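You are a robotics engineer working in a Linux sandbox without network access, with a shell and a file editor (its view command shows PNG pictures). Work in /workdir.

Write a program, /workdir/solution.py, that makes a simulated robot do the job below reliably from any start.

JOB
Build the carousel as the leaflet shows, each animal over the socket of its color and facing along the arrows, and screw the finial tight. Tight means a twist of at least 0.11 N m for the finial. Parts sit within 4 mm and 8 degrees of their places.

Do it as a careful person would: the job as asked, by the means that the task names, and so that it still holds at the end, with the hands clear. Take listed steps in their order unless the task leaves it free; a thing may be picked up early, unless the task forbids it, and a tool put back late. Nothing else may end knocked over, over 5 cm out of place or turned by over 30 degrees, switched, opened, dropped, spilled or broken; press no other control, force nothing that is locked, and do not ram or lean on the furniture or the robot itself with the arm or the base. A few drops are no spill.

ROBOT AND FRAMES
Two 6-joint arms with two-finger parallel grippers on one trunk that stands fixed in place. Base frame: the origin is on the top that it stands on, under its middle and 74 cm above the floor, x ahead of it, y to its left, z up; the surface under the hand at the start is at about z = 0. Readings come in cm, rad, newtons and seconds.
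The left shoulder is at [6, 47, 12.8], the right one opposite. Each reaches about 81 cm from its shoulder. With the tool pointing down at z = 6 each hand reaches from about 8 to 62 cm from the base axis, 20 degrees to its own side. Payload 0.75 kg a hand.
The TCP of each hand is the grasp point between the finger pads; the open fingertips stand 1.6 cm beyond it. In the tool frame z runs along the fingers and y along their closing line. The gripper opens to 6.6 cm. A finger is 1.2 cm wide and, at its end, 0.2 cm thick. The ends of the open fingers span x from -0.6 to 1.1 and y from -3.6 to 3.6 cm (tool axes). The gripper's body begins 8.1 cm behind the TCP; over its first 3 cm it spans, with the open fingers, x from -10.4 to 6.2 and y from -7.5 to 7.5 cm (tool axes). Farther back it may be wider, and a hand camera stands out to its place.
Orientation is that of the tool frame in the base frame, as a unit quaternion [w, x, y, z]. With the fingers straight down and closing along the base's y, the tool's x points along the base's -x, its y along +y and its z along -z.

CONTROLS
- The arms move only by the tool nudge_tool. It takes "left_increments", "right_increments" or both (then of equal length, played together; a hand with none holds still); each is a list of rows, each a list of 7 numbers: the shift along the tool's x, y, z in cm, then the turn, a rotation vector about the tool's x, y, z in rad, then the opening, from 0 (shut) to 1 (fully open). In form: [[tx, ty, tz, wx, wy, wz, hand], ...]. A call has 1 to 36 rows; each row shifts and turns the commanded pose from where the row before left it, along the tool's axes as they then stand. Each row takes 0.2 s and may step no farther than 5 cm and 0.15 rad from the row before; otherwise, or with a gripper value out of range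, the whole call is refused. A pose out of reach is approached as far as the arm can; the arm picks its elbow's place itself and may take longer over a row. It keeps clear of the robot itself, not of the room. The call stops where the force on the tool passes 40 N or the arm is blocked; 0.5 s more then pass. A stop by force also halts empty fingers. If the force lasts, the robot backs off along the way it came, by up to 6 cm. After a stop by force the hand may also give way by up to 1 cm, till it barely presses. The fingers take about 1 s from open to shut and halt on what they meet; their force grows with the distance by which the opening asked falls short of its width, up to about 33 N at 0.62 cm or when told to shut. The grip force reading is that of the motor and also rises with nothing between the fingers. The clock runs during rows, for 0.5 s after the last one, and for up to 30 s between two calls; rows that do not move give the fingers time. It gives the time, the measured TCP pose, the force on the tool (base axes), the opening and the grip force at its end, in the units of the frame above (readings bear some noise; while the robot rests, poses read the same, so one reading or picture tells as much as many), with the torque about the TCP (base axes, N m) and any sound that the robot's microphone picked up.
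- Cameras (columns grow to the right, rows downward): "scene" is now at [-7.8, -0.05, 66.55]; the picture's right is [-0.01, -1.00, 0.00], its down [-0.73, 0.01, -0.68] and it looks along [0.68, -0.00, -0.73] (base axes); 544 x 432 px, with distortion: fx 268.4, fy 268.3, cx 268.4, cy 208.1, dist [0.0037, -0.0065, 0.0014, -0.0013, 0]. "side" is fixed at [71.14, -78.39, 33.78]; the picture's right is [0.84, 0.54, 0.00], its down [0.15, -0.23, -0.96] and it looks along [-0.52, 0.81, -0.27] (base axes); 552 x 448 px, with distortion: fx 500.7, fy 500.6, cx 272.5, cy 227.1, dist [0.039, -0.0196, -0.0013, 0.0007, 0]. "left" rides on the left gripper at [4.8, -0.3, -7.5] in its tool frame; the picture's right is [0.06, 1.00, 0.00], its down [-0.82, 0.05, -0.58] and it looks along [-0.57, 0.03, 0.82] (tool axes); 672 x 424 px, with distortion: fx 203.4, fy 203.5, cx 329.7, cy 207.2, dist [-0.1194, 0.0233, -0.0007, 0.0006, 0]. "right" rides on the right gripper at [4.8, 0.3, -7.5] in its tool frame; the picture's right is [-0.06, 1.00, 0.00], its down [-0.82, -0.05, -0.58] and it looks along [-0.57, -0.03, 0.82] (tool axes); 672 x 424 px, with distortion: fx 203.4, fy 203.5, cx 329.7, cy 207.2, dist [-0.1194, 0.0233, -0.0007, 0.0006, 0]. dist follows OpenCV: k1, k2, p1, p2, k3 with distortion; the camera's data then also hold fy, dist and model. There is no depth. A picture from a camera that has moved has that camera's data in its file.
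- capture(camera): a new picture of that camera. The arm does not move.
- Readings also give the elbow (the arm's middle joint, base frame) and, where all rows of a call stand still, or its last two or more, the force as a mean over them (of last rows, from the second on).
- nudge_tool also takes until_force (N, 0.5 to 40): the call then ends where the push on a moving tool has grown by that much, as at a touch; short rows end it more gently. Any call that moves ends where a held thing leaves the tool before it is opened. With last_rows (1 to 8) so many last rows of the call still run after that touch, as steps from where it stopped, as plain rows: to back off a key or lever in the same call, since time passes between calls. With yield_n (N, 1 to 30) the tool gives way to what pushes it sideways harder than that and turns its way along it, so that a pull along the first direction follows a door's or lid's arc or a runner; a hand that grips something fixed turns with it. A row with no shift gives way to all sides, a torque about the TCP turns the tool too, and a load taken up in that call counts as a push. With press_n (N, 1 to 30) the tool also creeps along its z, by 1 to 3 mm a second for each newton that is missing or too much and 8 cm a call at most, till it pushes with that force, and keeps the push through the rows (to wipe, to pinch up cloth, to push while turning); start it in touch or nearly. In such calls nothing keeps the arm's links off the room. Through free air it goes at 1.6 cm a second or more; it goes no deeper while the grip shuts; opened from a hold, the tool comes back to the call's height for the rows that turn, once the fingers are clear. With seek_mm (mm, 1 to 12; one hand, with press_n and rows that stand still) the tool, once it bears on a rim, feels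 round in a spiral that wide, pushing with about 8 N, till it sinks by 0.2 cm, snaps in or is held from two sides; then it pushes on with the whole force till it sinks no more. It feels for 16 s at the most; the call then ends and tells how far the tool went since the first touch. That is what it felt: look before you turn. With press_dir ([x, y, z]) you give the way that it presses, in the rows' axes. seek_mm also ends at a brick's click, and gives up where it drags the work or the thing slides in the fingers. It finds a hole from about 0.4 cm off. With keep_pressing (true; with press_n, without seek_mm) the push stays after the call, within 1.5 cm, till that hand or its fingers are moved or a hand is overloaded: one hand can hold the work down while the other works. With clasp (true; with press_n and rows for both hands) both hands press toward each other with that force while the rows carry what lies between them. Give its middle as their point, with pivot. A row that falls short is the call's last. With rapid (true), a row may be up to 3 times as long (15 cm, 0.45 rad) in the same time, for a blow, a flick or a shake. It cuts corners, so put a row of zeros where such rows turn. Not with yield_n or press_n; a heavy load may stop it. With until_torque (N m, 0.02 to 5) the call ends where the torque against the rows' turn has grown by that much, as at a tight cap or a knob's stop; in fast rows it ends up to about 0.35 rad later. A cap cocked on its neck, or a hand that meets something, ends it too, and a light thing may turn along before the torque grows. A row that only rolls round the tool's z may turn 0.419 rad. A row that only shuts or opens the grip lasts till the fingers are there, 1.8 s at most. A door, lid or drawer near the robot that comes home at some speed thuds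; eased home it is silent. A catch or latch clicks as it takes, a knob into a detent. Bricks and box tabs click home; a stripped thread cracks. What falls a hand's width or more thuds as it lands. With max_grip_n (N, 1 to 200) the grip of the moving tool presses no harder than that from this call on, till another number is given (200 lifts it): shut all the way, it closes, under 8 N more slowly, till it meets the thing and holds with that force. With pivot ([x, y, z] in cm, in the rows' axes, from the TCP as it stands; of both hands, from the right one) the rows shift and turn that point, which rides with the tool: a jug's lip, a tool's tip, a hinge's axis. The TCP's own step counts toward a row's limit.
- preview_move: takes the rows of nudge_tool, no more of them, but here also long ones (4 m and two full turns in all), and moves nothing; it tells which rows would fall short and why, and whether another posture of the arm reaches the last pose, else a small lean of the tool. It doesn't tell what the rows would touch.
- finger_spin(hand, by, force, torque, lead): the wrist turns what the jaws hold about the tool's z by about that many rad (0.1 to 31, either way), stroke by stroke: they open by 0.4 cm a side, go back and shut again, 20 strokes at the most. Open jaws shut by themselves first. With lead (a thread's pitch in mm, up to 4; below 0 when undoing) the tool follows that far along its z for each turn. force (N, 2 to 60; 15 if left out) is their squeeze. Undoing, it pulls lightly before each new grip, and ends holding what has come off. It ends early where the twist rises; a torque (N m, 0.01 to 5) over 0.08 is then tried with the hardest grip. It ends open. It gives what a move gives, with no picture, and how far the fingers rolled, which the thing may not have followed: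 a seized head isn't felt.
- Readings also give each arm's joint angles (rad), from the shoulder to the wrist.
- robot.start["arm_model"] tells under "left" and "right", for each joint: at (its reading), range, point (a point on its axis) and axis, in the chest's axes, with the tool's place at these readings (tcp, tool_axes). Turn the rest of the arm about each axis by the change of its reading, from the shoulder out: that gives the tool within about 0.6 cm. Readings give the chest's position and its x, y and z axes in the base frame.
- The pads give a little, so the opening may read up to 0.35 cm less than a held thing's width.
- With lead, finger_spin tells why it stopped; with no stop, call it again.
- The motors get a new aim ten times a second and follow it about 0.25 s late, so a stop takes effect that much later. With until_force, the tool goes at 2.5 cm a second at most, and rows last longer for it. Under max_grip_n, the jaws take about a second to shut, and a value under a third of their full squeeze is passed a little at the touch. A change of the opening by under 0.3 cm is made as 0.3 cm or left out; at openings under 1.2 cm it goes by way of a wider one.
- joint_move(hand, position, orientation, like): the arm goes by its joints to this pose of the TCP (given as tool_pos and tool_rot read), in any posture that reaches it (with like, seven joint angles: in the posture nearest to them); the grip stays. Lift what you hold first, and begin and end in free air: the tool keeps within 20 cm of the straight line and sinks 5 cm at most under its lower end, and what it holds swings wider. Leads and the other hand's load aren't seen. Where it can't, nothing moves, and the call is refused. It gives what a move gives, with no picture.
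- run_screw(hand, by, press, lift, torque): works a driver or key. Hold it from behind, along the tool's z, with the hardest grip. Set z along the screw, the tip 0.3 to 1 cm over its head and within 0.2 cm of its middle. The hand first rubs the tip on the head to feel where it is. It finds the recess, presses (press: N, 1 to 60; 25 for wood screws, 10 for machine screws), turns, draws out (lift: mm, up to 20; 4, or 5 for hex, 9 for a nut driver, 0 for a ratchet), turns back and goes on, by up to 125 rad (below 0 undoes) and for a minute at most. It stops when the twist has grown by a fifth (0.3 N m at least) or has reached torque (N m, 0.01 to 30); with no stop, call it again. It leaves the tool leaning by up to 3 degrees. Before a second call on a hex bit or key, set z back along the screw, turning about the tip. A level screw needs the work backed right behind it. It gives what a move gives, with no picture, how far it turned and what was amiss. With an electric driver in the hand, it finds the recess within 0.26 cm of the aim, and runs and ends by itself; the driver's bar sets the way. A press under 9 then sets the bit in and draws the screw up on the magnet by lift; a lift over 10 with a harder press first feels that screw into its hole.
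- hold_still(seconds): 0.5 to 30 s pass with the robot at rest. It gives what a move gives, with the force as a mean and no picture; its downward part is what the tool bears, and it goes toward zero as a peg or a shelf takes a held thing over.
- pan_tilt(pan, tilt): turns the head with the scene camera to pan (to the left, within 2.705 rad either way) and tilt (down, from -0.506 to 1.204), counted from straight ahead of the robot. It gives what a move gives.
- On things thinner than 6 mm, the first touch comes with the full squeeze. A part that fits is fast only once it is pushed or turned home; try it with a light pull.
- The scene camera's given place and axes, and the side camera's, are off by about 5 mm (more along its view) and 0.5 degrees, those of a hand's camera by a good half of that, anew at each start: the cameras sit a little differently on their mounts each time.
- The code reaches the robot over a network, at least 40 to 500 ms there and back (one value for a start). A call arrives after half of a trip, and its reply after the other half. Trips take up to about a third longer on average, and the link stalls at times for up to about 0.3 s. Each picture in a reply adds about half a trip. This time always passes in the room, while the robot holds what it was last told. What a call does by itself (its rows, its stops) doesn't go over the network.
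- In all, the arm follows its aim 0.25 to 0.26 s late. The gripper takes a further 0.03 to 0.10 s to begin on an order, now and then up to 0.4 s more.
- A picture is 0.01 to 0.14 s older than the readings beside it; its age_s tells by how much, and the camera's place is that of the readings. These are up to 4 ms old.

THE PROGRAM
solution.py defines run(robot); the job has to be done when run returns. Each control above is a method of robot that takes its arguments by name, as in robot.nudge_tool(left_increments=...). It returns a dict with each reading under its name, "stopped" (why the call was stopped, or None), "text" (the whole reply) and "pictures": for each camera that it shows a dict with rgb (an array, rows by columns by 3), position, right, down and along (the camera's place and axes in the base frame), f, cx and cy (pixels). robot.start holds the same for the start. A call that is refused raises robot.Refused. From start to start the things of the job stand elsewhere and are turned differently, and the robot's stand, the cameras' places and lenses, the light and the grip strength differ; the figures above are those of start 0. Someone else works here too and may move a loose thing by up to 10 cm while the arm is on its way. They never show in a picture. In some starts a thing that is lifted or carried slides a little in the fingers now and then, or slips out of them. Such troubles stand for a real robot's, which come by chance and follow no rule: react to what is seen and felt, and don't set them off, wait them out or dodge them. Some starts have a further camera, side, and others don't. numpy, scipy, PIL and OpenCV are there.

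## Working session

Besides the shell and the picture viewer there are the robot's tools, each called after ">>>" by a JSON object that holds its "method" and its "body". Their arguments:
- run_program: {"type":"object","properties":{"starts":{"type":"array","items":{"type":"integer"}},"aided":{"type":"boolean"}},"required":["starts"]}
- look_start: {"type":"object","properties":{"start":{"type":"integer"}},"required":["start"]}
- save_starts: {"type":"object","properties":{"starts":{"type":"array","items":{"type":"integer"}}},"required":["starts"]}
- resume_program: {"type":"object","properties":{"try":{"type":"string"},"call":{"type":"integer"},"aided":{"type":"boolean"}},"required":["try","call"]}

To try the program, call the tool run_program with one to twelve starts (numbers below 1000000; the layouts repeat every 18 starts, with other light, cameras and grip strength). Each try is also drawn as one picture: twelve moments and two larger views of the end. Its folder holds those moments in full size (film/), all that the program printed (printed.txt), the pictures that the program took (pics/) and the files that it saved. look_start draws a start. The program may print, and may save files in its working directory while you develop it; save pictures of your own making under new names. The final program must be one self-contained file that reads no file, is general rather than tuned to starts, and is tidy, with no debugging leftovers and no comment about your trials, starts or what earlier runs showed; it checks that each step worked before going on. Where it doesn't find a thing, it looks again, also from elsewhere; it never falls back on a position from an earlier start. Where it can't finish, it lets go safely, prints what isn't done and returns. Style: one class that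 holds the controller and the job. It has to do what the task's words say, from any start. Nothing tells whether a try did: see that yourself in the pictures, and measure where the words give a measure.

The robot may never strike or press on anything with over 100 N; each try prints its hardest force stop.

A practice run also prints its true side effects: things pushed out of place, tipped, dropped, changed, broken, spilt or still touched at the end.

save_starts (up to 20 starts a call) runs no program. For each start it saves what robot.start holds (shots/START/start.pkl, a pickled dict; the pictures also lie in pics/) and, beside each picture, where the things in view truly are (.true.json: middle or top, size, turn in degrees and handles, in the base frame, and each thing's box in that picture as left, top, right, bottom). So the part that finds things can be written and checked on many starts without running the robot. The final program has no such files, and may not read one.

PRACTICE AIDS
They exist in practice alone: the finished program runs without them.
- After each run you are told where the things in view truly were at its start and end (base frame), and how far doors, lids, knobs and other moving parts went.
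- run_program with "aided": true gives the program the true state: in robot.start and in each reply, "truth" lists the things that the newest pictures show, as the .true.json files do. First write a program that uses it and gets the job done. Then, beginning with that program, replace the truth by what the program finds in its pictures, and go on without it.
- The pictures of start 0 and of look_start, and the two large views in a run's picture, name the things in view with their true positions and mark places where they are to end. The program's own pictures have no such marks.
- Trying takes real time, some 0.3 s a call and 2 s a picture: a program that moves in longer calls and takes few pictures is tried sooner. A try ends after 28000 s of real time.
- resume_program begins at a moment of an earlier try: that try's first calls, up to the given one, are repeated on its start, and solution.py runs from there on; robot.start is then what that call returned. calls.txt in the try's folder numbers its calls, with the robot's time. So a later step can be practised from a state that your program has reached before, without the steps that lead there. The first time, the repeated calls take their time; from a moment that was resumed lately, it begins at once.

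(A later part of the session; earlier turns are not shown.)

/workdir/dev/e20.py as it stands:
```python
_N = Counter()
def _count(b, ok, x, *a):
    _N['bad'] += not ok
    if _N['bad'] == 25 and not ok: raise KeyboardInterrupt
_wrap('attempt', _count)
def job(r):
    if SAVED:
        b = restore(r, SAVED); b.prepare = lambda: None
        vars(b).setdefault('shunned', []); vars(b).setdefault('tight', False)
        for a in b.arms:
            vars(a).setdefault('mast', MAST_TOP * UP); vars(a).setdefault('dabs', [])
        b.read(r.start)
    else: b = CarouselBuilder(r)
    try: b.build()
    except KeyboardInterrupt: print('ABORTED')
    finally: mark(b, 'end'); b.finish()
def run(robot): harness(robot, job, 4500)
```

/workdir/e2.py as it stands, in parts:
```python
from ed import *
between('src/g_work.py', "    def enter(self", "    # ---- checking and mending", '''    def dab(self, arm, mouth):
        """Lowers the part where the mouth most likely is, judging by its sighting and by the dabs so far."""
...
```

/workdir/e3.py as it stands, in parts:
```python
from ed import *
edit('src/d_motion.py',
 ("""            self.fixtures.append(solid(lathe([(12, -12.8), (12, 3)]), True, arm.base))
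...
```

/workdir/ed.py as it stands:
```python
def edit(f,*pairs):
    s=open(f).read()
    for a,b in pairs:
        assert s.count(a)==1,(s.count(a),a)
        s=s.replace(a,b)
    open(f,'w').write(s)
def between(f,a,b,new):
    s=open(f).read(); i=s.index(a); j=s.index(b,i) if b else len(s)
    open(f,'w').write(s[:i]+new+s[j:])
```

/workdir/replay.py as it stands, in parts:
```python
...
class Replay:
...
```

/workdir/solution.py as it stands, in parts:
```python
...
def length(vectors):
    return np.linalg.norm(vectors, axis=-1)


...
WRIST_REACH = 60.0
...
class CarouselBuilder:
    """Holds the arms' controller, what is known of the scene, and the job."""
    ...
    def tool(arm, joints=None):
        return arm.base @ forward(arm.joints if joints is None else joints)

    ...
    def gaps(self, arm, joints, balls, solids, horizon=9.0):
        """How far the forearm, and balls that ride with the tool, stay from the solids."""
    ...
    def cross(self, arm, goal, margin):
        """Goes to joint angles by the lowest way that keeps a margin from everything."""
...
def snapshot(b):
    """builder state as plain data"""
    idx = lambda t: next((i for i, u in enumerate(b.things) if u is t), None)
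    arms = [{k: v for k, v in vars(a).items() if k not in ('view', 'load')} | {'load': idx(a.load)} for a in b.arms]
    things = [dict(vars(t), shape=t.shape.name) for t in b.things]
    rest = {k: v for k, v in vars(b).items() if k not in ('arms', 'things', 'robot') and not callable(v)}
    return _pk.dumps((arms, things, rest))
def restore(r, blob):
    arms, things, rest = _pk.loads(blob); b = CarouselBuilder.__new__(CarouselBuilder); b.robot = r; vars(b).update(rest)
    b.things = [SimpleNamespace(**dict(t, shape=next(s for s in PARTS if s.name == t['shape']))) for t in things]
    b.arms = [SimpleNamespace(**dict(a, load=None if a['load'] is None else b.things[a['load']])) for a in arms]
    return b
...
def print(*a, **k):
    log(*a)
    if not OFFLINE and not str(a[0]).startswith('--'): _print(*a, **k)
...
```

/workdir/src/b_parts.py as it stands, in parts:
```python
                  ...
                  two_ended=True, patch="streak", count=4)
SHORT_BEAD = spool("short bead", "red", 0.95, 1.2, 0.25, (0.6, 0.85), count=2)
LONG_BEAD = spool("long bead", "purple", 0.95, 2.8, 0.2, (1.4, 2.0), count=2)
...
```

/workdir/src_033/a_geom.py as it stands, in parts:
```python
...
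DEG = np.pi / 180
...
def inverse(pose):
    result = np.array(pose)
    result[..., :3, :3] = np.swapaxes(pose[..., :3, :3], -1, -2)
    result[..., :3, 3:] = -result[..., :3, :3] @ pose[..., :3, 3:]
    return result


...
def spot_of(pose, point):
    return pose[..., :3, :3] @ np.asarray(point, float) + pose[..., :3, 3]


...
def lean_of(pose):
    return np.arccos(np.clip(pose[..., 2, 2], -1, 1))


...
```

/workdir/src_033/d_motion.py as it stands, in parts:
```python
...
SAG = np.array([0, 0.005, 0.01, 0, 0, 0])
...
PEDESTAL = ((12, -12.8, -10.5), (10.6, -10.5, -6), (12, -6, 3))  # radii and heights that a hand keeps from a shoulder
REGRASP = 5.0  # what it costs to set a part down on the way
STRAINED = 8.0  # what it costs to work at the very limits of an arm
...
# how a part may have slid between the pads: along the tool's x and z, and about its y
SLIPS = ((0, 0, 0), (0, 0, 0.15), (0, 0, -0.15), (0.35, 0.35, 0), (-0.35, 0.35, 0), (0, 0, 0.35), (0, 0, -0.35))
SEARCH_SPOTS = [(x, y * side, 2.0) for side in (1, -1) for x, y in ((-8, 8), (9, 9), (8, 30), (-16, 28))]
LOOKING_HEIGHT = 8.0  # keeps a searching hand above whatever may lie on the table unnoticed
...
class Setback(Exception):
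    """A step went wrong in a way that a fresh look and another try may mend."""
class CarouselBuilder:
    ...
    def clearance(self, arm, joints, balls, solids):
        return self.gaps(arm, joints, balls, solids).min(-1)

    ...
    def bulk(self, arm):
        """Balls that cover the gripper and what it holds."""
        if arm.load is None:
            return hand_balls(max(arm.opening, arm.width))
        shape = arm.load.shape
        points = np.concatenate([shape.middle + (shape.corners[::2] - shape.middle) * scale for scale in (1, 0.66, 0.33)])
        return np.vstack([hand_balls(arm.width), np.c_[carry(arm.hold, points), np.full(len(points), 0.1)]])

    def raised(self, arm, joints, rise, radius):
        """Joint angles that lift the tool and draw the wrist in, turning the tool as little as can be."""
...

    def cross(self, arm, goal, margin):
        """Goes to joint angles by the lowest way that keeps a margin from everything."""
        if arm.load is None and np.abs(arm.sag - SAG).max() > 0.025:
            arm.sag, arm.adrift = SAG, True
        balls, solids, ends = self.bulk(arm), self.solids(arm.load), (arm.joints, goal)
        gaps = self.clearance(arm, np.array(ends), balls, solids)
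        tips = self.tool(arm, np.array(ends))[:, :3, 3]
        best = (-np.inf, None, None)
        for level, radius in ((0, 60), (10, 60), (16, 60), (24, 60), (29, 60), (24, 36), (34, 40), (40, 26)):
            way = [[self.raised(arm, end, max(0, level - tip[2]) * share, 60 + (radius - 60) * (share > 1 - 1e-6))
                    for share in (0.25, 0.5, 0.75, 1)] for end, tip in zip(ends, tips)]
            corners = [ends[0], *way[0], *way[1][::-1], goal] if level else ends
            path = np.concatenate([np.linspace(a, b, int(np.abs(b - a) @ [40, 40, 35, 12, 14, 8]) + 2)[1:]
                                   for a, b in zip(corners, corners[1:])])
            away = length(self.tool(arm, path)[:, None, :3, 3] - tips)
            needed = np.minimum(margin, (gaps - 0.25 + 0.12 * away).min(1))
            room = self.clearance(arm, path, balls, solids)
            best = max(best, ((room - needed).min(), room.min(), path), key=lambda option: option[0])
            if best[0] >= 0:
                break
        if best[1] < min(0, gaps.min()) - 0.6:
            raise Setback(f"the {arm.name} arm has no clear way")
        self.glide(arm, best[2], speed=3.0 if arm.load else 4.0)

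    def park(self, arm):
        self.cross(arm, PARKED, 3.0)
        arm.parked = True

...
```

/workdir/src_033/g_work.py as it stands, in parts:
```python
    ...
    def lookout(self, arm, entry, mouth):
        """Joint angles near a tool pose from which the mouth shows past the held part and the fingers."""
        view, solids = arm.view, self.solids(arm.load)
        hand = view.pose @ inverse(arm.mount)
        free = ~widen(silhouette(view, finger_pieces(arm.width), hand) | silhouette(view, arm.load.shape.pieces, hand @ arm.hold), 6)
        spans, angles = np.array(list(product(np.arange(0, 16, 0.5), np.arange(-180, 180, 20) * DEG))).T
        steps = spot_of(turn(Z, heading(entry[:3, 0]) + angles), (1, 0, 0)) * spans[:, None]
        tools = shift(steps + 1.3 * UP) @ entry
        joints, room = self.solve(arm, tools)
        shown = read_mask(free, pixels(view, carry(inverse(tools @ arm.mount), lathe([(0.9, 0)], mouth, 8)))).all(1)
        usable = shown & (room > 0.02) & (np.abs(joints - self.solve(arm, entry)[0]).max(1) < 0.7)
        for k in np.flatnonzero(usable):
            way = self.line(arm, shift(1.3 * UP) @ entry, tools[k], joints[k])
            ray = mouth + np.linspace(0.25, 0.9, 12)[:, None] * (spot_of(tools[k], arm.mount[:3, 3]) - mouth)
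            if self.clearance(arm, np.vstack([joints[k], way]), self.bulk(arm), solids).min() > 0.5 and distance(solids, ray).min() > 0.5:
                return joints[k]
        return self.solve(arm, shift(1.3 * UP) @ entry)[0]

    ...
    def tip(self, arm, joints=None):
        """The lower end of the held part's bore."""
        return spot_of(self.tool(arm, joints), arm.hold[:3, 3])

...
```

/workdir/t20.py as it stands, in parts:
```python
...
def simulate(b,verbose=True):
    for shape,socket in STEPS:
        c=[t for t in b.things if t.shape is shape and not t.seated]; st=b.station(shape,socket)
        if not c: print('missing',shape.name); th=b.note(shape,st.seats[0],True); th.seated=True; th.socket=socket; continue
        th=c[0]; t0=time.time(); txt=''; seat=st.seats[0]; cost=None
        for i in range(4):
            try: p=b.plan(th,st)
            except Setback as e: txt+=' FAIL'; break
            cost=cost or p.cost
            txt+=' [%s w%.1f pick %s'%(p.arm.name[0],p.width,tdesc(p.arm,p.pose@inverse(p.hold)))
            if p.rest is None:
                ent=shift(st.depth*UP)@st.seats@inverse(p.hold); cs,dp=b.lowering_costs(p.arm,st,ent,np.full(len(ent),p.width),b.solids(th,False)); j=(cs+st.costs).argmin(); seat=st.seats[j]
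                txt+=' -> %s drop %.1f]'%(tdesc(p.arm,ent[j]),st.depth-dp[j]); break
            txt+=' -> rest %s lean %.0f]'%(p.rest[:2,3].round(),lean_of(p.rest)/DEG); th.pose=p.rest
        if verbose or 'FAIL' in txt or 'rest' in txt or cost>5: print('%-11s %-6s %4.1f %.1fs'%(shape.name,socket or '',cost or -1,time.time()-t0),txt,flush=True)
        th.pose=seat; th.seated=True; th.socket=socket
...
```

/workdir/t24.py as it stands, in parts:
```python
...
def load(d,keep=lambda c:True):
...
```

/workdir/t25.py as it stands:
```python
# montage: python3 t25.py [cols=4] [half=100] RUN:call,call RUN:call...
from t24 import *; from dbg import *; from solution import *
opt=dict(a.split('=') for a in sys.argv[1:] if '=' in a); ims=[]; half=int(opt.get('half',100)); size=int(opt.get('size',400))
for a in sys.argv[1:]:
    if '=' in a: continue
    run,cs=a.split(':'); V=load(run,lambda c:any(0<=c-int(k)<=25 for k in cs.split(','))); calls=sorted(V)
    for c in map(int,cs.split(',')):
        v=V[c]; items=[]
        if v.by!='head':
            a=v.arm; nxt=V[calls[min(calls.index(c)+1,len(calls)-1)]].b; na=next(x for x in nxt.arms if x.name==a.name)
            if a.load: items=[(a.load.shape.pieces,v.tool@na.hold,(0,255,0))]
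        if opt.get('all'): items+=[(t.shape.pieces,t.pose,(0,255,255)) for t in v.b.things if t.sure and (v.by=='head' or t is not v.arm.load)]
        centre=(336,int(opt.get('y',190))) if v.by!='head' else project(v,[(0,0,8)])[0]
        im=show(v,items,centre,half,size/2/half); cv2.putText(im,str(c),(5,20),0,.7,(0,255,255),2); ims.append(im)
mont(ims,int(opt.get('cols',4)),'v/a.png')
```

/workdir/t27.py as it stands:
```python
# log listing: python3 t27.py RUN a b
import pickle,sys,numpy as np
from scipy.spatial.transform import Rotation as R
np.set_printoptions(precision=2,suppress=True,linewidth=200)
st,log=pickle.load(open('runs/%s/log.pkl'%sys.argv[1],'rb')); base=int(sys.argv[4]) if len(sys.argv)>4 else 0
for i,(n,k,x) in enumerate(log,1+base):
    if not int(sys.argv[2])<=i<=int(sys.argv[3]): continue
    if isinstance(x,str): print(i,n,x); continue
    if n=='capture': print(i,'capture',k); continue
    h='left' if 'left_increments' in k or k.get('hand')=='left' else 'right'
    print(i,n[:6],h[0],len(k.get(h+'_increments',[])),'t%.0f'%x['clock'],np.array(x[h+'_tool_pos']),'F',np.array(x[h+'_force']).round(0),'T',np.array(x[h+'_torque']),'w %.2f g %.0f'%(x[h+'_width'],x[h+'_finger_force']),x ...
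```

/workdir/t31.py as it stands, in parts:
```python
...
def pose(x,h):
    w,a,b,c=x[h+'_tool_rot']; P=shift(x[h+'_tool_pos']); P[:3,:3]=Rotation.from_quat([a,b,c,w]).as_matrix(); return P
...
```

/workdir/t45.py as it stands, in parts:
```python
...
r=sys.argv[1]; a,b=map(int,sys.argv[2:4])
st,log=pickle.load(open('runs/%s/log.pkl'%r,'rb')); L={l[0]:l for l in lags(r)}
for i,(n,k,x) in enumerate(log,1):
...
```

```bash
cd /workdir && cat > t75.py <<'E'
# replay up to a call and inspect the cross() that starts there
import sys,importlib.util,io,contextlib,pickle,numpy as np,os
from replay import Replay
run,at=sys.argv[1],int(sys.argv[2])
d='runs/'+run
sp=importlib.util.spec_from_file_location('old',d+'/solution.py'); M=importlib.util.module_from_spec(sp); sp.loader.exec_module(M)
out={}; G=M.CarouselBuilder.glide
def glide(b,arm,path,*a,**k):
    f=sys._getframe(1)
    if f.f_code.co_name=='cross' and len(b.robot.log)>=at and not out:
        L=f.f_locals; out.update(b=M.snapshot(b),path=path,goal=L['goal'],arm=arm.name,margin=L['margin'],best=L['best'][:2],level=L['level'],view=getattr(arm,'view',None) and arm.view.pose)
        c=b.gaps(arm,path,L['balls'],L['solids']); out['c']=c; out['tips']=b.tool(arm,path)[:,:3,3]; out['balls']=L['balls']
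        raise KeyboardInterrupt
    return G(b,arm,path,*a,**k)
M.CarouselBuilder.glide=glide; M.guard=lambda s:None
R=Replay(d); M.OFFLINE=True; M.CarouselBuilder.finish=lambda b:None
with contextlib.redirect_stdout(io.StringIO()): M.run(R)
pickle.dump(out,open('cross.pkl','wb'))
print(out['best'],out['level'])
for q,t,c in zip(out['path'][::3],out['tips'][::3],out['c'][::3]): print(q,t,'%.2f'%c.min(),out['balls'][c.argmin()] if c.argmin()<len(out['balls']) else 'fore')
print(out['path'][-1],out['tips'][-1],out['c'][-1].min())
E
python3 t75.py 033_start60 690
```

```text
(np.float64(-1.1309731603873363), np.float64(-0.5505189821213102)) 40
[ 1.48  0.67  1.05 -0.26  1.44 -1.49] [-18.6    5.67   8.48] 1.35 [-10.1   1.1 -10.5   1.6]
[ 1.48  0.66  1.01 -0.26  1.48 -1.5 ] [-18.6    5.66   9.99] 1.34 [-10.1   1.1 -10.5   1.6]
[ 1.48  0.66  0.97 -0.26  1.52 -1.52] [-18.6    5.68  11.49] 1.35 [-10.1   1.1 -10.5   1.6]
[ 1.48  0.66  0.92 -0.26  1.57 -1.53] [-18.59   5.68  12.99] 1.35 [-10.1   1.1 -10.5   1.6]
[ 1.48  0.66  0.88 -0.26  1.62 -1.54] [-18.59   5.68  14.4 ] 1.35 [-10.1   1.1 -10.5   1.6]
[ 1.48  0.66  0.83 -0.26  1.66 -1.55] [-18.59   5.68  15.6 ] 1.35 [-10.1   1.1 -10.5   1.6]
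[ 1.46  0.66  0.82 -0.25  1.66 -1.45] [-18.03   5.59  16.01] 2.52 [-10.1   1.1 -12.6   1.6]
[ 1.44  0.65  0.83 -0.23  1.65 -1.29] [-17.17   5.48  16.02] 4.45 [-10.1   1.1 -12.6   1.6]
[ 1.42  0.65  0.83 -0.21  1.64 -1.13] [-16.32   5.35  16.04] 4.80 [  0.    0.  -13.    4.2]
[ 1.4   0.64  0.84 -0.2   1.63 -0.97] [-15.47   5.2   16.06] 4.80 [  0.    0.  -13.    4.2]
[ 1.37  0.64  0.85 -0.18  1.62 -0.81] [-14.63   5.05  16.1 ] 4.80 [  0.    0.  -13.    4.2]
[ 1.35  0.63  0.85 -0.16  1.61 -0.65] [-13.78   4.87  16.14] 4.80 [  0.    0.  -13.    4.2]
[ 1.33  0.63  0.86 -0.15  1.6  -0.49] [-12.94   4.69  16.18] 4.80 [  0.    0.  -13.    4.2]
[ 1.31  0.62  0.87 -0.13  1.59 -0.33] [-12.1    4.49  16.23] 4.80 [  0.    0.  -13.    4.2]
[ 1.28  0.61  0.87 -0.11  1.58 -0.18] [-11.26   4.28  16.29] 4.80 [  0.    0.  -13.    4.2]
[ 1.26  0.61  0.88 -0.1   1.56 -0.02] [-10.43   4.06  16.36] 4.38 [ 0.8  -0.88  1.48  0.11]
[ 1.24  0.6   0.89 -0.08  1.55  0.14] [-9.6   3.82 16.43] 3.73 [ 0.8  -0.88  1.48  0.11]
[ 1.22  0.6   0.9  -0.06  1.54  0.3 ] [-8.77  3.58 16.51] 3.13 [ 0.8  -0.88  1.48  0.11]
[ 1.2   0.59  0.9  -0.05  1.53  0.46] [-7.94  3.31 16.6 ] 2.59 [ 0.8  -0.88  1.48  0.11]
[ 1.17  0.59  0.91 -0.03  1.52  0.62] [-7.11  3.04 16.69] 2.14 [ 0.8  -0.88  1.48  0.11]
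[ 1.15  0.58  0.92 -0.01  1.51  0.78] [-6.29  2.75 16.79] 1.82 [ 0.8  -0.88  1.48  0.11]
[1.13 0.57 0.92 0.   1.5  0.94] [-5.47  2.44 16.9 ] 1.68 [ 0.8  -0.88  1.48  0.11]
[1.11 0.57 0.93 0.02 1.49 1.1 ] [-4.65  2.12 17.01] 1.74 [ 0.8  -0.88  1.48  0.11]
[1.08 0.56 0.94 0.04 1.48 1.26] [-3.83  1.79 17.13] 1.37 [-2.71  0.87  2.54  0.1 ]
[1.06 0.56 0.94 0.05 1.46 1.42] [-3.02  1.45 17.26] 0.78 [-2.71  0.87  2.54  0.1 ]
[1.04 0.55 0.95 0.07 1.45 1.58] [-2.21  1.09 17.39] 0.60 [-1.08  1.72 -3.1   0.52]
[1.02 0.55 0.96 0.09 1.44 1.74] [-1.4   0.71 17.53] -0.00 [-0.87  1.48 -2.1   0.41]
[0.99 0.54 0.97 0.11 1.43 1.89] [-0.59  0.32 17.68] -0.08 [-0.81  0.33  2.06  0.1 ]
[0.97 0.54 0.97 0.12 1.42 2.05] [ 0.21 -0.08 17.83] 0.01 [-0.16 -0.88  1.48  0.11]
[0.95 0.53 0.98 0.14 1.41 2.21] [ 1.01 -0.5  17.99] -0.39 [ 0.32 -0.88  1.48  0.11]
[0.93 0.52 0.99 0.16 1.4  2.37] [ 1.81 -0.93 18.15] -0.22 [ 1.21 -1.48 -2.1   0.41]
[0.91 0.52 0.99 0.17 1.39 2.53] [ 2.6  -1.38 18.33] 0.65 [ 1.21 -1.48 -2.1   0.41]
[0.91 0.52 0.99 0.17 1.39 2.53] [ 2.6  -1.38 18.33] 0.65 [ 1.21 -1.48 -2.1   0.41]
[0.91 0.52 0.99 0.17 1.39 2.53] [ 2.6  -1.38 18.33] 0.6451873128236192
```

```bash
cd /workdir && python3 t27.py 033_start63 470 531 | cut -c1-150; UPTO=600 python3 t25.py cols=4 half=70 size=320 033_start63:471,473,513,515,517,526,530
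```

```text
470 nudge_ r 2 t923 [30.12 -8.49 16.88] F [5. 8. 1.] T [-0.16  0.   -0.01] w 1.77 g 25   
471 capture {'camera': 'right'}
472 nudge_ r 3 t925 [29.53 -6.98 16.81] F [-5. -7. -2.] T [ 0.2  -0.02  0.  ] w 1.77 g 25   
473 capture {'camera': 'right'}
474 nudge_ r 2 t927 [29.82 -6.81 16.23] F [0. 0. 4.] T [-0.23  0.01  0.02] w 1.77 g 25   
475 nudge_ r 4 t929 [29.73 -6.98 15.98] F [-0. -0.  1.] T [ 0.17  0.   -0.04] w 1.77 g 25   
476 nudge_ r 6 t931 [29.61 -6.9  15.92] F [-1. -2.  1.] T [ 0.14  0.02 -0.04] w 1.77 g 24   
477 nudge_ r 4 t933 [29.85 -6.66 15.92] F [1. 1. 1.] T [ 0.18 -0.05  0.  ] w 1.77 g 25   
478 nudge_ r 4 t934 [29.67 -6.88 15.85] F [-0. -2.  0.] T [ 0.22  0.01 -0.06] w 1.77 g 25   
479 nudge_ r 4 t936 [29.7  -6.84 15.47] F [-3. -5.  7.] T [-0.11  0.06  0.03] w 1.77 g 26   
480 nudge_ r 15 t940 [29.59 -6.91 15.94] F [-2. -1.  1.] T [-0.16 -0.02  0.  ] w 1.77 g 25   
481 nudge_ r 5 t942 [29.64 -6.65 15.85] F [-0. -0.  1.] T [ 0.16 -0.01 -0.01] w 1.77 g 25   
482 nudge_ r 5 t944 [29.63 -6.76 15.75] F [-4. -5. -1.] T [ 0.2  -0.05  0.  ] w 1.77 g 25   
483 nudge_ r 4 t945 [29.86 -6.67 15.72] F [-2. -0. -0.] T [ 0.11 -0.18 -0.04] w 1.77 g 25   
484 nudge_ r 5 t947 [29.69 -6.72 15.7 ] F [0. 1. 0.] T [ 0.19 -0.03  0.  ] w 1.77 g 25   
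485 nudge_ r 4 t949 [29.67 -6.83 15.44] F [-4. -5.  4.] T [ 0.09 -0.08 -0.02] w 1.77 g 25   
486 nudge_ r 15 t953 [29.58 -6.94 15.95] F [-4. -6. -1.] T [-0.01 -0.11  0.01] w 1.66 g 25   
487 nudge_ r 4 t954 [29.7  -6.79 15.82] F [-1. -1.  1.] T [ 0.11 -0.16 -0.05] w 1.66 g 25   
488 nudge_ r 5 t956 [29.74 -6.76 15.63] F [ 1.  2. -0.] T [ 0.18 -0.05 -0.04] w 1.66 g 25   
489 nudge_ r 4 t958 [29.63 -6.81 15.6 ] F [ 0. -0.  0.] T [ 0.08  0.01 -0.04] w 1.66 g 26   
490 nudge_ r 4 t960 [29.8  -6.77 15.61] F [-2. -4. -1.] T [ 0.15 -0.08 -0.04] w 1.66 g 25   
491 nudge_ r 4 t961 [29.8  -6.72 15.14] F [-1. -0.  4.] T [-0.22  0.04  0.08] w 1.66 g 25   
492 nudge_ r 2 t963 [29.87 -6.61 15.07] F [-2. -4.  8.] T [-0.15  0.06  0.  ] w 1.66 g 24   
493 nudge_ r 16 t967 [29.77 -6.81 15.74] F [-2. -1.  2.] T [ 0.1  -0.09 -0.02] w 1.66 g 25   
494 nudge_ r 5 t968 [29.84 -6.58 15.61] F [0. 1. 2.] T [ 0.18 -0.04 -0.02] w 1.66 g 24   
495 nudge_ r 3 t970 [29.76 -6.75 15.45] F [1. 0. 1.] T [ 0.19 -0.06 -0.03] w 1.66 g 25   
496 nudge_ r 3 t972 [29.68 -6.84 15.06] F [-5. -6.  3.] T [ 0.15 -0.06 -0.04] w 1.66 g 25   
497 nudge_ r 2 t973 [29.71 -6.82 15.01] F [-4. -4.  8.] T [ 0.11  0.05 -0.03] w 1.66 g 25   
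498 nudge_ r 16 t977 [29.82 -6.93 15.57] F [-2. -2. -0.] T [ 0.16 -0.07 -0.07] w 1.66 g 25   
499 nudge_ r 5 t979 [29.7  -6.77 15.4 ] F [0. 1. 2.] T [ 0.17 -0.03  0.  ] w 1.66 g 25   
500 nudge_ r 3 t980 [29.66 -6.91 15.13] F [-2. -3.  5.] T [ 0.06 -0.01 -0.02] w 1.66 g 25   
501 nudge_ r 2 t981 [29.7  -6.83 14.99] F [-3. -5.  8.] T [ 0.07  0.05 -0.01] w 1.66 g 25   
502 nudge_ r 15 t986 [29.68 -6.88 15.26] F [-2. -4. -0.] T [ 0.1  -0.07  0.  ] w 1.66 g 25   
503 nudge_ r 5 t987 [29.56 -6.78 15.22] F [-2. -2.  0.] T [ 0.18 -0.05 -0.03] w 1.66 g 24   
504 nudge_ r 5 t989 [29.71 -6.89 15.16] F [-2. -2. -1.] T [ 0.19  0.02 -0.04] w 1.66 g 25   
505 nudge_ r 5 t991 [29.8  -6.54 15.19] F [2. 2. 1.] T [ 0.16 -0.02 -0.05] w 1.66 g 25   
506 nudge_ r 3 t993 [29.65 -6.74 15.13] F [2. 3. 2.] T [ 0.17 -0.1  -0.01] w 1.66 g 25   
507 nudge_ r 1 t994 [29.64 -6.8  15.04] F [1. 3. 3.] T [-0.07  0.2   0.  ] w 1.66 g 25   
508 nudge_ r 2 t995 [29.57 -6.9  15.  ] F [-1. -2.  4.] T [-0.17  0.09  0.04] w 1.66 g 25   
509 nudge_ r 16 t999 [29.57 -7.01 15.94] F [-1. -2.  1.] T [ 0.17  0.   -0.01] w 1.66 g 26   
510 nudge_ r 2 t1000 [29.57 -7.01 15.92] F [-1. -1.  2.] T [ 0.14 -0.03 -0.04] w 1.66 g 25   
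511 nudge_ r 3 t1002 [29.35 -7.27 18.02] F [ 1.  2. -4.] T [ 0.16 -0.09 -0.01] w 1.66 g 25   
512 nudge_ r 1 t1003 [30.51 -8.59 16.91] F [6. 9. 2.] T [-0.08  0.14 -0.04] w 1.66 g 25   
513 capture {'camera': 'right'}
514 nudge_ r 19 t1008 [30.19 -4.49 16.8 ] F [-4. -9. -4.] T [ 0.17 -0.01  0.  ] w 1.66 g 25   
515 capture {'camera': 'right'}
516 nudge_ r 3 t1011 [30.03 -5.82 16.96] F [ 6. 10.  3.] T [-0.04  0.17  0.06] w 1.66 g 25   
517 capture {'camera': 'right'}
518 nudge_ r 2 t1013 [29.66 -6.05 16.26] F [ 6. 10.  1.] T [-0.22  0.03 -0.02] w 1.66 g 25   
519 nudge_ r 1 t1014 [29.9  -6.03 16.24] F [-5. -8. -2.] T [ 0.11  0.06 -0.02] w 1.66 g 25   
520 nudge_ r 5 t1016 [29.74 -5.74 16.27] F [-5. -9. -3.] T [ 0.09 -0.18  0.03] w 1.66 g 25   
521 nudge_ r 4 t1017 [29.98 -5.73 16.2 ] F [-1. -1.  1.] T [0.22 0.02 0.03] w 1.66 g 25   
522 nudge_ r 4 t1019 [29.82 -5.81 16.16] F [-0.  0.  1.] T [ 0.11 -0.16 -0.03] w 1.66 g 25   
523 nudge_ r 5 t1021 [29.83 -5.87 16.15] F [-0. -1. -0.] T [ 0.14 -0.18  0.02] w 1.66 g 25   
524 nudge_ r 6 t1023 [29.79 -5.78 14.86] F [1. 1. 3.] T [-0.17  0.    0.02] w 1.66 g 25   
525 nudge_ r 2 t1024 [29.78 -5.79 14.4 ] F [0. 0. 3.] T [-0.11  0.13  0.03] w 1.66 g 25   
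526 capture {'camera': 'right'}
527 nudge_ r 4 t1026 [29.98 -5.77 11.74] F [5. 9. 1.] T [-0.12  0.09 -0.01] w 1.66 g 25   
528 nudge_ r 2 t1028 [29.99 -5.77 11.74] F [4. 7. 0.] T [-0.09  0.17 -0.07] w 3.17 g 0   
529 nudge_ r 4 t1030 [30.09 -5.73 15.57] F [ 1.  2. -4.] T [0.2  0.03 0.  ] w 3.17 g 0   
530 capture {'camera': 'right'}
531 nudge_ r 11 t1034 [31.69 -7.66 12.78] F [2. 2. 2.] T [-0.13  0.05  0.16] w 6.57 g 0   
```

View /workdir/v/a.png

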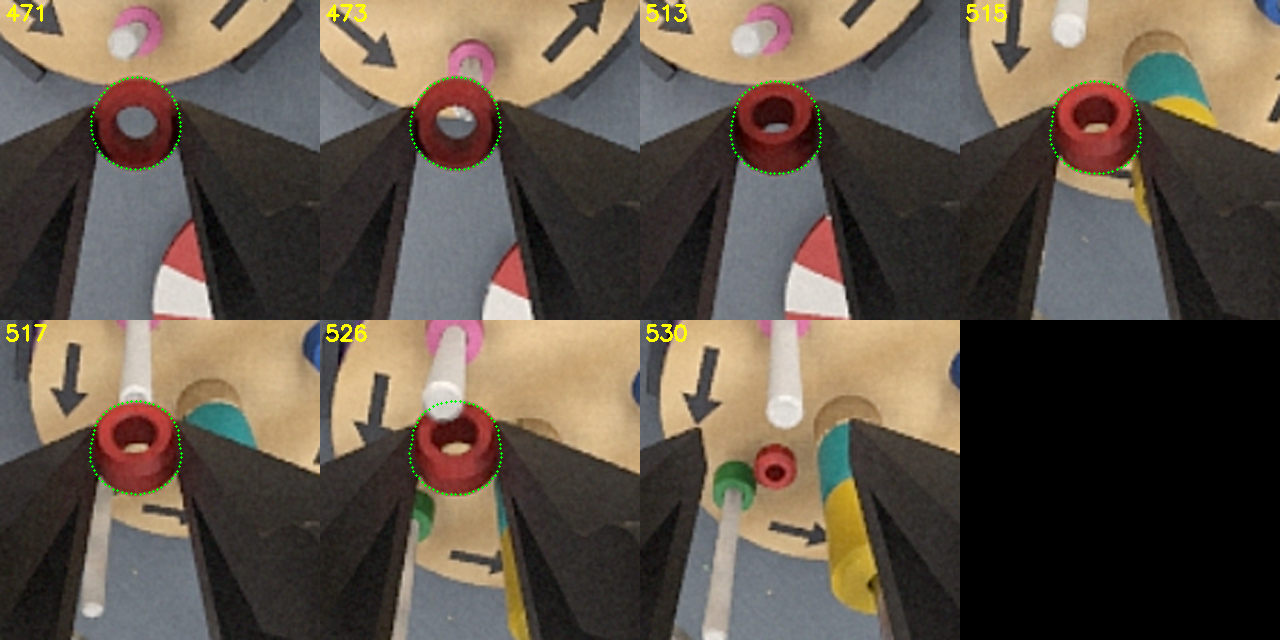

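```bash
cd /workdir && cat > t76.py <<'E'
from t24 import *; from dbg import *; from solution import *
run='033_start63'; cs=[437,439,471,473,513,515,517,526]
V=load(run,lambda c:430<c<545); calls=sorted(V)
st,log=pickle.load(open('runs/%s/log.pkl'%run,'rb'))
for c in cs:
    v=V[c]; a=v.arm; nxt=V[calls[calls.index(c)+1]].b; na=next(x for x in nxt.arms if x.name==a.name)
    P=inverse(v.b.to_world)@v.tool@na.hold
    T=[o for o in log[c-1][2]['truth'] if o['name']=='short bead' and o['centre'][2]>9]
    Q=[o['centre'] for o in log[c-1][2]['truth'] if 'pole' in o['name'] and o['centre'][1]<-4]
    print(c,'est',spot_of(P,SHORT_BEAD.middle),'lean %.0f'%(lean_of(P)/DEG),'true',[(o['centre'],o['tilt']) for o in T],Q,'tooltilt %.0f'%(180-lean_of(v.tool)/DEG), 'in tool',spot_of(na.hold,SHORT_BEAD.middle), 'axis in tool',na.hold[:3,2])
E
python3 t76.py
```

```text
437 est [30.73 -7.34 15.61] lean 1 true [([30.2, -7.8, 15.5], 2)] [[29.7, -6.3, 9.2]] tooltilt 13 in tool [0.34 0.08 1.68] axis in tool [ 0.23 -0.01 -0.97]
439 est [30.19 -5.65 15.7 ] lean 1 true [([29.7, -6.1, 15.6], 1)] [[29.7, -6.3, 9.2]] tooltilt 14 in tool [0.35 0.08 1.65] axis in tool [ 0.23 -0.01 -0.97]
471 est [30.53 -7.26 15.64] lean 0 true [([30.0, -7.7, 15.5], 1)] [[29.7, -6.1, 9.2]] tooltilt 13 in tool [0.35 0.09 1.65] axis in tool [ 0.23 -0.01 -0.97]
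473 est [29.97 -5.73 15.63] lean 1 true [([29.5, -6.2, 15.5], 2)] [[29.7, -6.1, 9.2]] tooltilt 13 in tool [0.36 0.08 1.63] axis in tool [ 0.23 -0.01 -0.97]
513 est [30.95 -7.46 15.85] lean 19 true [([30.4, -7.9, 15.6], 46)] [[29.7, -6.1, 9.2]] tooltilt 13 in tool [0.29 0.08 1.5 ] axis in tool [-0.1  -0.01 -1.  ]
515 est [30.39 -4.02 15.61] lean 0 true [([30.0, -4.5, 15.3], 65)] [[29.7, -6.1, 9.2]] tooltilt 6 in tool [0.3  0.07 1.46] axis in tool [-0.09 -0.   -1.  ]
517 est [30.21 -5.45 15.71] lean 0 true [([29.9, -5.9, 15.4], 64)] [[29.7, -6.1, 9.2]] tooltilt 6 in tool [0.31 0.08 1.44] axis in tool [-0.09 -0.   -1.  ]
526 est [29.93 -5.44 13.22] lean 2 true [([29.6, -5.9, 12.9], 59)] [[29.3, -6.7, 9.1]] tooltilt 2 in tool [0.33 0.08 1.39] axis in tool [-0.07 -0.   -1.  ]
```

```bash
cd /workdir && python3 - <<'E'
from ed import *
between('src/d_motion.py','''    def cross(self, arm, goal, margin):''','''    def park(self, arm):''','''    def cross(self, arm, goal, margin):
        """Goes to joint angles by the lowest way that keeps a margin from everything."""
        if arm.load is None and np.abs(arm.sag - SAG).max() > 0.025:
            arm.sag, arm.adrift = SAG, True
        balls, solids, ends = self.bulk(arm), self.solids(arm.load), (arm.joints, goal)
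        gaps = self.clearance(arm, np.array(ends), balls, solids)
        tips = self.tool(arm, np.array(ends))[:, :3, 3]
        climbs = [[[self.raised(arm, end, max(0, level - tip[2]) * share, radius if share == 1 else WRIST_REACH)
                    for share in (0.25, 0.5, 0.75, 1) if level] for level, radius in LEVELS] for end, tip in zip(ends, tips)]
        best = (-np.inf, None, None)
        for up, down in sorted(product(range(len(LEVELS)), repeat=2), key=lambda pair: (pair[0] != pair[1], sum(pair))):
            corners = [ends[0], *climbs[0][up], *climbs[1][down][::-1], goal]
            path = np.concatenate([np.linspace(a, b, int(np.abs(b - a) @ [40, 40, 35, 12, 14, 8]) + 2)[1:]
                                   for a, b in zip(corners, corners[1:])])
            away = length(self.tool(arm, path)[:, None, :3, 3] - tips)
            needed = np.minimum(margin, (gaps - 0.25 + 0.12 * away).min(1))
            room = self.clearance(arm, path, balls, solids)
            best = max(best, ((room - needed).min(), room.min(), path), key=lambda option: option[0])
            if best[0] >= 0:
                break
        if best[1] < min(0.3, gaps.min()) - 0.3:
            raise Setback(f"the {arm.name} arm has no clear way")
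        self.glide(arm, best[2], speed=3.0 if arm.load else 4.0)

''')
edit('src/d_motion.py',
("REGRASP = 5.0 ","""# heights at which the tool may cross the table, each with the radius to which the wrist is drawn in
LEVELS = ((0, 60), (10, 60), (16, 60), (24, 60), (29, 60), (24, 36), (34, 40), (40, 26))
REGRASP = 5.0 """),
("""SLIPS = ((0, 0, 0), (0, 0, 0.15), (0, 0, -0.15), (0.35, 0.35, 0), (-0.35, 0.35, 0), (0, 0, 0.35), (0, 0, -0.35))""",
"""SLIPS = ((0, 0, 0), (0, 0, 0.15), (0, 0, -0.15), (0.35, 0.35, 0), (-0.35, 0.35, 0),
         *((0, 0, angle * side) for angle in (0.35, 0.6, 0.85, 1.15) for side in (1, -1)))"""))
edit('src/g_work.py',
("""        for k in np.flatnonzero(usable):
            way =""","""        costs = spans[usable] + 5 * np.maximum(0, 1.5 - self.clearance(arm, joints[usable], self.bulk(arm), solids))
        for k in np.flatnonzero(usable)[costs.argsort(kind="stable")]:
            way ="""))
E
python3 build.py dev/e20.py
cat > t77.py <<'E'
# replay runs; compare new cross/feel with old on the same states
import sys,importlib.util,io,contextlib,pickle,numpy as np,os,copy
from replay import Replay
import solution as S
from types import SimpleNamespace as NS
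for run in sys.argv[1:]:
    d='runs/'+run
    sp=importlib.util.spec_from_file_location('old',d+'/solution.py'); M=importlib.util.module_from_spec(sp); sp.loader.exec_module(M)
    out=[]; C=[]; F=[]; G=M.CarouselBuilder.glide; FE=M.CarouselBuilder.feel
    def glide(b,arm,path,*a,**k):
        f=sys._getframe(1)
        if f.f_code.co_name=='cross':
            L=f.f_locals
            if L['best'][0]<0: C.append(dict(run=run,call=len(b.robot.log),by=f.f_back.f_back.f_code.co_name,state=M.snapshot(b),arm=arm.name,goal=L['goal'],margin=L['margin'],best=L['best'][:2],gaps=L['gaps']))
        return G(b,arm,path,*a,**k)
    def feel(b,arm):
        s=M.snapshot(b); sh=arm.share; v=FE(b,arm)
        if arm.share<=min(.7,.85*sh):
            F.append(dict(run=run,call=len(b.robot.log),state=s,arm=arm.name,picture=v.picture,reading=v.reading,hold=arm.hold,share=arm.share,truth=b.robot.log[-1][2].get('truth')))
        return v
    M.CarouselBuilder.glide=glide; M.CarouselBuilder.feel=feel; M.guard=lambda s:None
    R=Replay(d); M.OFFLINE=True; R.log=R.log[:int(os.environ.get('UPTO',1400))]; M.CarouselBuilder.finish=lambda b:None
    try:
        with contextlib.redirect_stdout(io.StringIO()): M.run(R)
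    except BaseException as e: print('exc',repr(e)[:80])
    pickle.dump((C,F),open(d+'/cases.pkl','wb')); print(run,len(C),len(F),flush=True)
E
R=($(cd runs; ls -d 033_* 032_*)); (OMP_NUM_THREADS=1 timeout 570 python3 t77.py ${R[@]:0:12} > o1.txt 2>&1 &) ; OMP_NUM_THREADS=1 timeout 570 python3 t77.py ${R[@]:12:12} > o2.txt 2>&1; sleep 5; cat o1.txt o2.txt; df -h . | tail -1
```

```text
032_start36 3 12
032_start38 6 13
032_start39 6 12
032_start40 3 8
032_start41 5 8
032_start42 2 11
032_start44 5 9
032_start45 5 14
032_start47 4 10
032_start48 4 10
032_start51 8 12
033_start54 1 16
033_start55 5 11
033_start57 10 7
033_start60 17 9
033_start61 4 7
033_start63 5 5
033_start64 5 9
033_start66 5 13
033_start67 5 12
/dev/vda        252G   19G   63G  23% /
```

```bash
cd /workdir && R=(033_start68 033_start69 033_start70 032_start53); (OMP_NUM_THREADS=1 timeout 570 python3 t77.py ${R[@]:0:2} > o1.txt 2>&1 &) ; OMP_NUM_THREADS=1 timeout 570 python3 t77.py ${R[@]:2:2} > o2.txt 2>&1
cat > t78.py <<'E'
import glob,pickle,time,numpy as np,solution as S
from solution import *
S.OFFLINE=True
for f in sorted(glob.glob('runs/03[23]*/cases.pkl')):
    for c in pickle.load(open(f,'rb'))[0]:
        b=restore(None,c['state']); arm=next(a for a in b.arms if a.name==c['arm']); res={}
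        def glide(arm,path,**k):
            L=__import__('sys')._getframe(1).f_locals; res.update(best=L['best'][:2],ud=(L['up'],L['down']))
        b.glide=glide; t=time.time()
        try: b.cross(arm,c['goal'],c['margin']); r='%.2f %.2f %s'%(*res['best'],res['ud'])
        except Setback as e: r='SETBACK'
        if c['best'][1]<1.0 or 'SET' in r: __import__('builtins').print(c['run'],c['call'],c['by'],arm.load and arm.load.shape.name,'gaps',c['gaps'],'old %.2f %.2f'%c['best'],'new',r,'%.1fs'%(time.time()-t))
E
python3 t78.py
```

```text
032_start38 571 travel None gaps [0.79 4.8 ] old -0.06 0.81 new -0.06 0.81 (7, 6) 0.4s
032_start38 648 grasp None gaps [0.54 3.71] old -0.87 0.49 new 0.29 0.79 (0, 4) 0.2s
032_start39 531 grasp None gaps [ 2.99 -0.45] old -0.26 -0.82 new 0.19 -0.47 (3, 0) 0.1s
032_start39 535 grasp None gaps [0.92 0.58] old -0.38 0.12 new -0.23 0.58 (7, 6) 0.3s
032_start40 363 travel None gaps [1.08 4.8 ] old -0.05 0.91 new -0.05 0.91 (7, 6) 0.4s
032_start40 529 travel None gaps [0.87 4.8 ] old -0.12 0.87 new -0.12 0.87 (7, 6) 0.5s
032_start44 490 travel None gaps [0.98 4.8 ] old -0.10 0.97 new -0.10 0.97 (7, 6) 0.4s
032_start45 521 travel None gaps [0.96 4.8 ] old -0.10 0.95 new -0.10 0.95 (7, 6) 0.5s
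032_start45 702 grasp None gaps [1.15 0.74] old -0.67 0.74 new -0.67 0.74 (7, 6) 0.7s
032_start47 653 views_of None gaps [1.03 0.56] old -0.21 0.52 new -0.21 0.52 (7, 6) 0.6s
032_start51 867 views_of None gaps [2.06 1.83] old -1.49 0.51 new -0.13 1.83 (7, 6) 0.5s
033_start57 528 grasp None gaps [ 3.02 -0.89] old -0.15 -1.17 new 0.16 -0.94 (3, 0) 0.1s
033_start57 532 grasp None gaps [0.37 0.11] old -0.44 -0.41 new -0.24 0.11 (7, 6) 0.3s
033_start57 539 put rabbit gaps [0.84 4.8 ] old -0.72 0.80 new -0.56 0.19 (7, 6) 0.7s
033_start60 690 insert snail gaps [1.34 0.65] old -1.13 -0.55 new 0.25 0.65 (0, 5) 0.4s
033_start61 574 travel None gaps [0.9 4.8] old -0.08 0.90 new -0.08 0.90 (7, 6) 0.5s
033_start63 409 travel None gaps [0.9 4.8] old -0.09 0.92 new -0.09 0.92 (7, 6) 0.4s
033_start64 583 grasp None gaps [1.69 0.7 ] old -1.07 0.33 new -0.10 0.70 (7, 6) 0.7s
033_start64 595 put long bead gaps [0.24 4.8 ] old -0.68 -0.10 new 0.48 0.51 (0, 2) 0.2s
033_start67 124 travel None gaps [0.9 4.8] old -0.06 0.85 new -0.06 0.85 (7, 6) 0.4s
033_start67 475 views_of None gaps [0.99 4.43] old -0.01 0.97 new -0.01 0.97 (7, 6) 0.6s
033_start67 675 put whale gaps [2.84 4.8 ] old -1.51 0.49 new -1.25 0.75 (7, 6) 0.9s
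033_start68 512 travel None gaps [0.95 4.8 ] old -0.12 0.95 new -0.12 0.95 (7, 6) 0.4s
033_start70 91 views_of None gaps [0.84 4.8 ] old -0.07 0.78 new -0.07 0.78 (7, 6) 0.3s
033_start70 579 insert duck gaps [1.53 1.71] old -1.87 -0.37 new 0.17 1.67 (0, 4) 0.3s
```

```bash
cd /workdir && python3 - <<'E'
from ed import *
edit('src/d_motion.py',("""            best = max(best, ((room - needed).min(), room.min(), path), key=lambda option: option[0])
            if best[0] >= 0:
                break
""","""            best = max(best, ((room - needed).min() + min(room.min(), 1.0), room.min(), path), key=lambda option: option[0])
            if np.all(room >= needed):
                break
"""))
E
python3 build.py dev/e20.py; python3 t27.py 033_start57 526 545 | cut -c1-220; grep -n -B8 -A8 "short of" runs/033_start57/trace.txt | cut -c1-200
cat > t79.py <<'E'
import glob,pickle,time,numpy as np,solution as S
from solution import *
S.OFFLINE=True
P=__import__('builtins').print
for run,call in (('032_start39',531),('033_start57',528),('033_start57',532)):
    c=next(c for c in pickle.load(open('runs/%s/cases.pkl'%run,'rb'))[0] if c['call']==call)
    b=restore(None,c['state']); arm=next(a for a in b.arms if a.name==c['arm']); balls=b.bulk(arm)
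    for i,s in enumerate(b.solids()):
        g=b.gaps(arm,c['goal'],balls,[s])
        if g.min()<1: P(run,i,s.pose[:3,3],s.half,g.min(),balls[g.argmin()] if g.argmin()<len(balls) else 'fore',arm.opening)
    P(c['goal'],b.tool(arm,c['goal'])[:3,3],arm.base[:3,3])
E
python3 t79.py
```

```text
526 capture {'camera': 'left'}
527 nudge_ l 20 t974 [20.89 35.72  9.32] F [ 1. -0.  3.] T [ 0.15  0.03 -0.06] w 6.61 g 0   
528 capture {'camera': 'left'}
529 nudge_ l 10 t979 [19.37 39.42  7.75] F [ 1. -1.  3.] T [ 0.03 -0.2  -0.05] w 4.20 g 0   clock: 979.2
left_tool_pos: [19.37, 39.42, 7.75]
left_tool_rot: [-0.163, 0.881, 0.322, -0.306]
left_force: [1.3, -0.8, 3.0]
left_torque: [0.03, -0.2, 
530 joint_ l 0 t980 [19.36 39.49  7.8 ] F [ 5. -2. -2.] T [-0.1   0.09  0.04] w 4.20 g 0   
531 nudge_ l 2 t982 [19.24 39.49 10.43] F [-0.  0. -5.] T [ 0.01 -0.2  -0.04] w 4.20 g 0   
532 capture {'camera': 'scene'}
533 nudge_ l 7 t986 [20.17 41.75  7.82] F [1. 0. 3.] T [-0.05  0.16 -0.1 ] w 4.20 g 0   
534 capture {'camera': 'left'}
535 nudge_ l 2 t988 [20.12 41.55  5.16] F [1. 2. 3.] T [-0.06  0.17 -0.09] w 2.91 g 0   
536 nudge_ l 3 t990 [20.12 41.59  3.03] F [2. 1. 3.] T [-0.07  0.13 -0.09] w 2.91 g 0   
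537 nudge_ l 2 t991 [20.02 41.56  3.02] F [4. 2. 1.] T [-0.02  0.05 -0.08] w 1.54 g 22   
538 nudge_ l 4 t992 [19.88 41.63  8.08] F [-1. -1. -5.] T [ 0.05 -0.18  0.09] w 1.54 g 22   
539 capture {'camera': 'left'}
540 nudge_ l 36 t1001 [34.37 29.61 31.91] F [-4.  5. -5.] T [0.03 0.15 0.14] w 1.54 g 22   
541 nudge_ l 10 t1004 [34.19 27.84  8.43] F [-1. -2.  3.] T [0.1  0.02 0.17] w 1.54 g 22   
542 capture {'camera': 'left'}
543 nudge_ l 4 t1006 [34.37 27.68  5.16] F [ 1. -3.  3.] T [ 0.15 -0.02  0.19] w 1.54 g 21   
544 nudge_ l 3 t1008 [34.32 27.7   4.12] F [ 0. -3.  6.] T [ 0.13 -0.05  0.14] w 1.54 g 22   
545 nudge_ l 2 t1009 [34.3  27.71  3.94] F [ 1. -1.  4.] T [ 0.12 -0.09  0.02] w 2.86 g 0   
193-  enter True [-0.9 0.8 -6.1] [-1.0 0.3 -13.2]
194-  release 519 [5.98 0.29 8.35] F [1 0 4]
195-  platform [6.1 -0.6 -3.4] 
196-  verify long bead [0.9 -0.7 0.1 0.0 0.2 0.4] sh 0.66 cov [0.52 0.83]
197--- rabbit pink call 522 t 961.0
198- sweep 523
199- examine 528 rabbit -> rabbit [-15.4 36.5 0.0] lean 0
200- plan left cost 9.8 w 1.6 tilt 60 at [-15.4 36.5 0.0] lean 0 rest [0.5 23.5 1.2]
201:Setback: the left arm stopped: short of its goal
202-  anchor 530  
203--- rabbit pink call 531 t 981.5
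204- sweep 532
205- plan left cost 11.8 w 1.6 tilt 60 at [-15.4 36.5 0.0] lean 0 rest [0.5 23.5 1.2]
206-  feel 539 [-0.2 0.5 0.4 0.2 0.2 0.3] sh 0.76 w 1.54
207-  feel 542 [0.2 0.0 -0.2 0.0 -0.9 0.1] sh 0.92 w 1.54
208-  release 544 [0.57 23.47 1.32] F [0 -3 6]
209- examine 550 rabbit -> rabbit [0.6 23.4 1.3] lean 0
032_start39 13 [-29.21  42.58   4.55] [10.6  10.6   2.25] 0.8609635895663064 [-0.16 -3.42  1.48  0.11] 4.2
032_start39 14 [-29.21  42.58  11.3 ] [12.  12.   4.5] -0.4455341637379424 [-0.26 -3.46  0.9   0.14] 4.2
[ 0.26  0.01  2.44 -0.45  1.52  2.78] [-14.96  37.2    7.56] [-28.77  42.61  12.91]
033_start57 13 [-28.65  42.24   4.55] [10.6  10.6   2.25] 0.49940352364649204 [ 0.32 -3.42  1.48  0.11] 4.2
033_start57 14 [-28.65  42.24  11.3 ] [12.  12.   4.5] -0.8880112209665645 [-0.26 -3.47  0.9   0.14] 4.2
[ 0.28  0.1   2.41 -0.46  1.61  2.83] [-14.74  37.2    7.95] [-28.55  42.43  12.74]
033_start57 14 [-28.65  42.24  11.3 ] [12.  12.   4.5] 0.10663920730394733 [-0.16 -2.22  1.48  0.11] 4.2
[ 0.28  0.1   2.41 -0.46  1.61  2.83] [-14.74  37.2    7.95] [-28.55  42.43  12.74]
```

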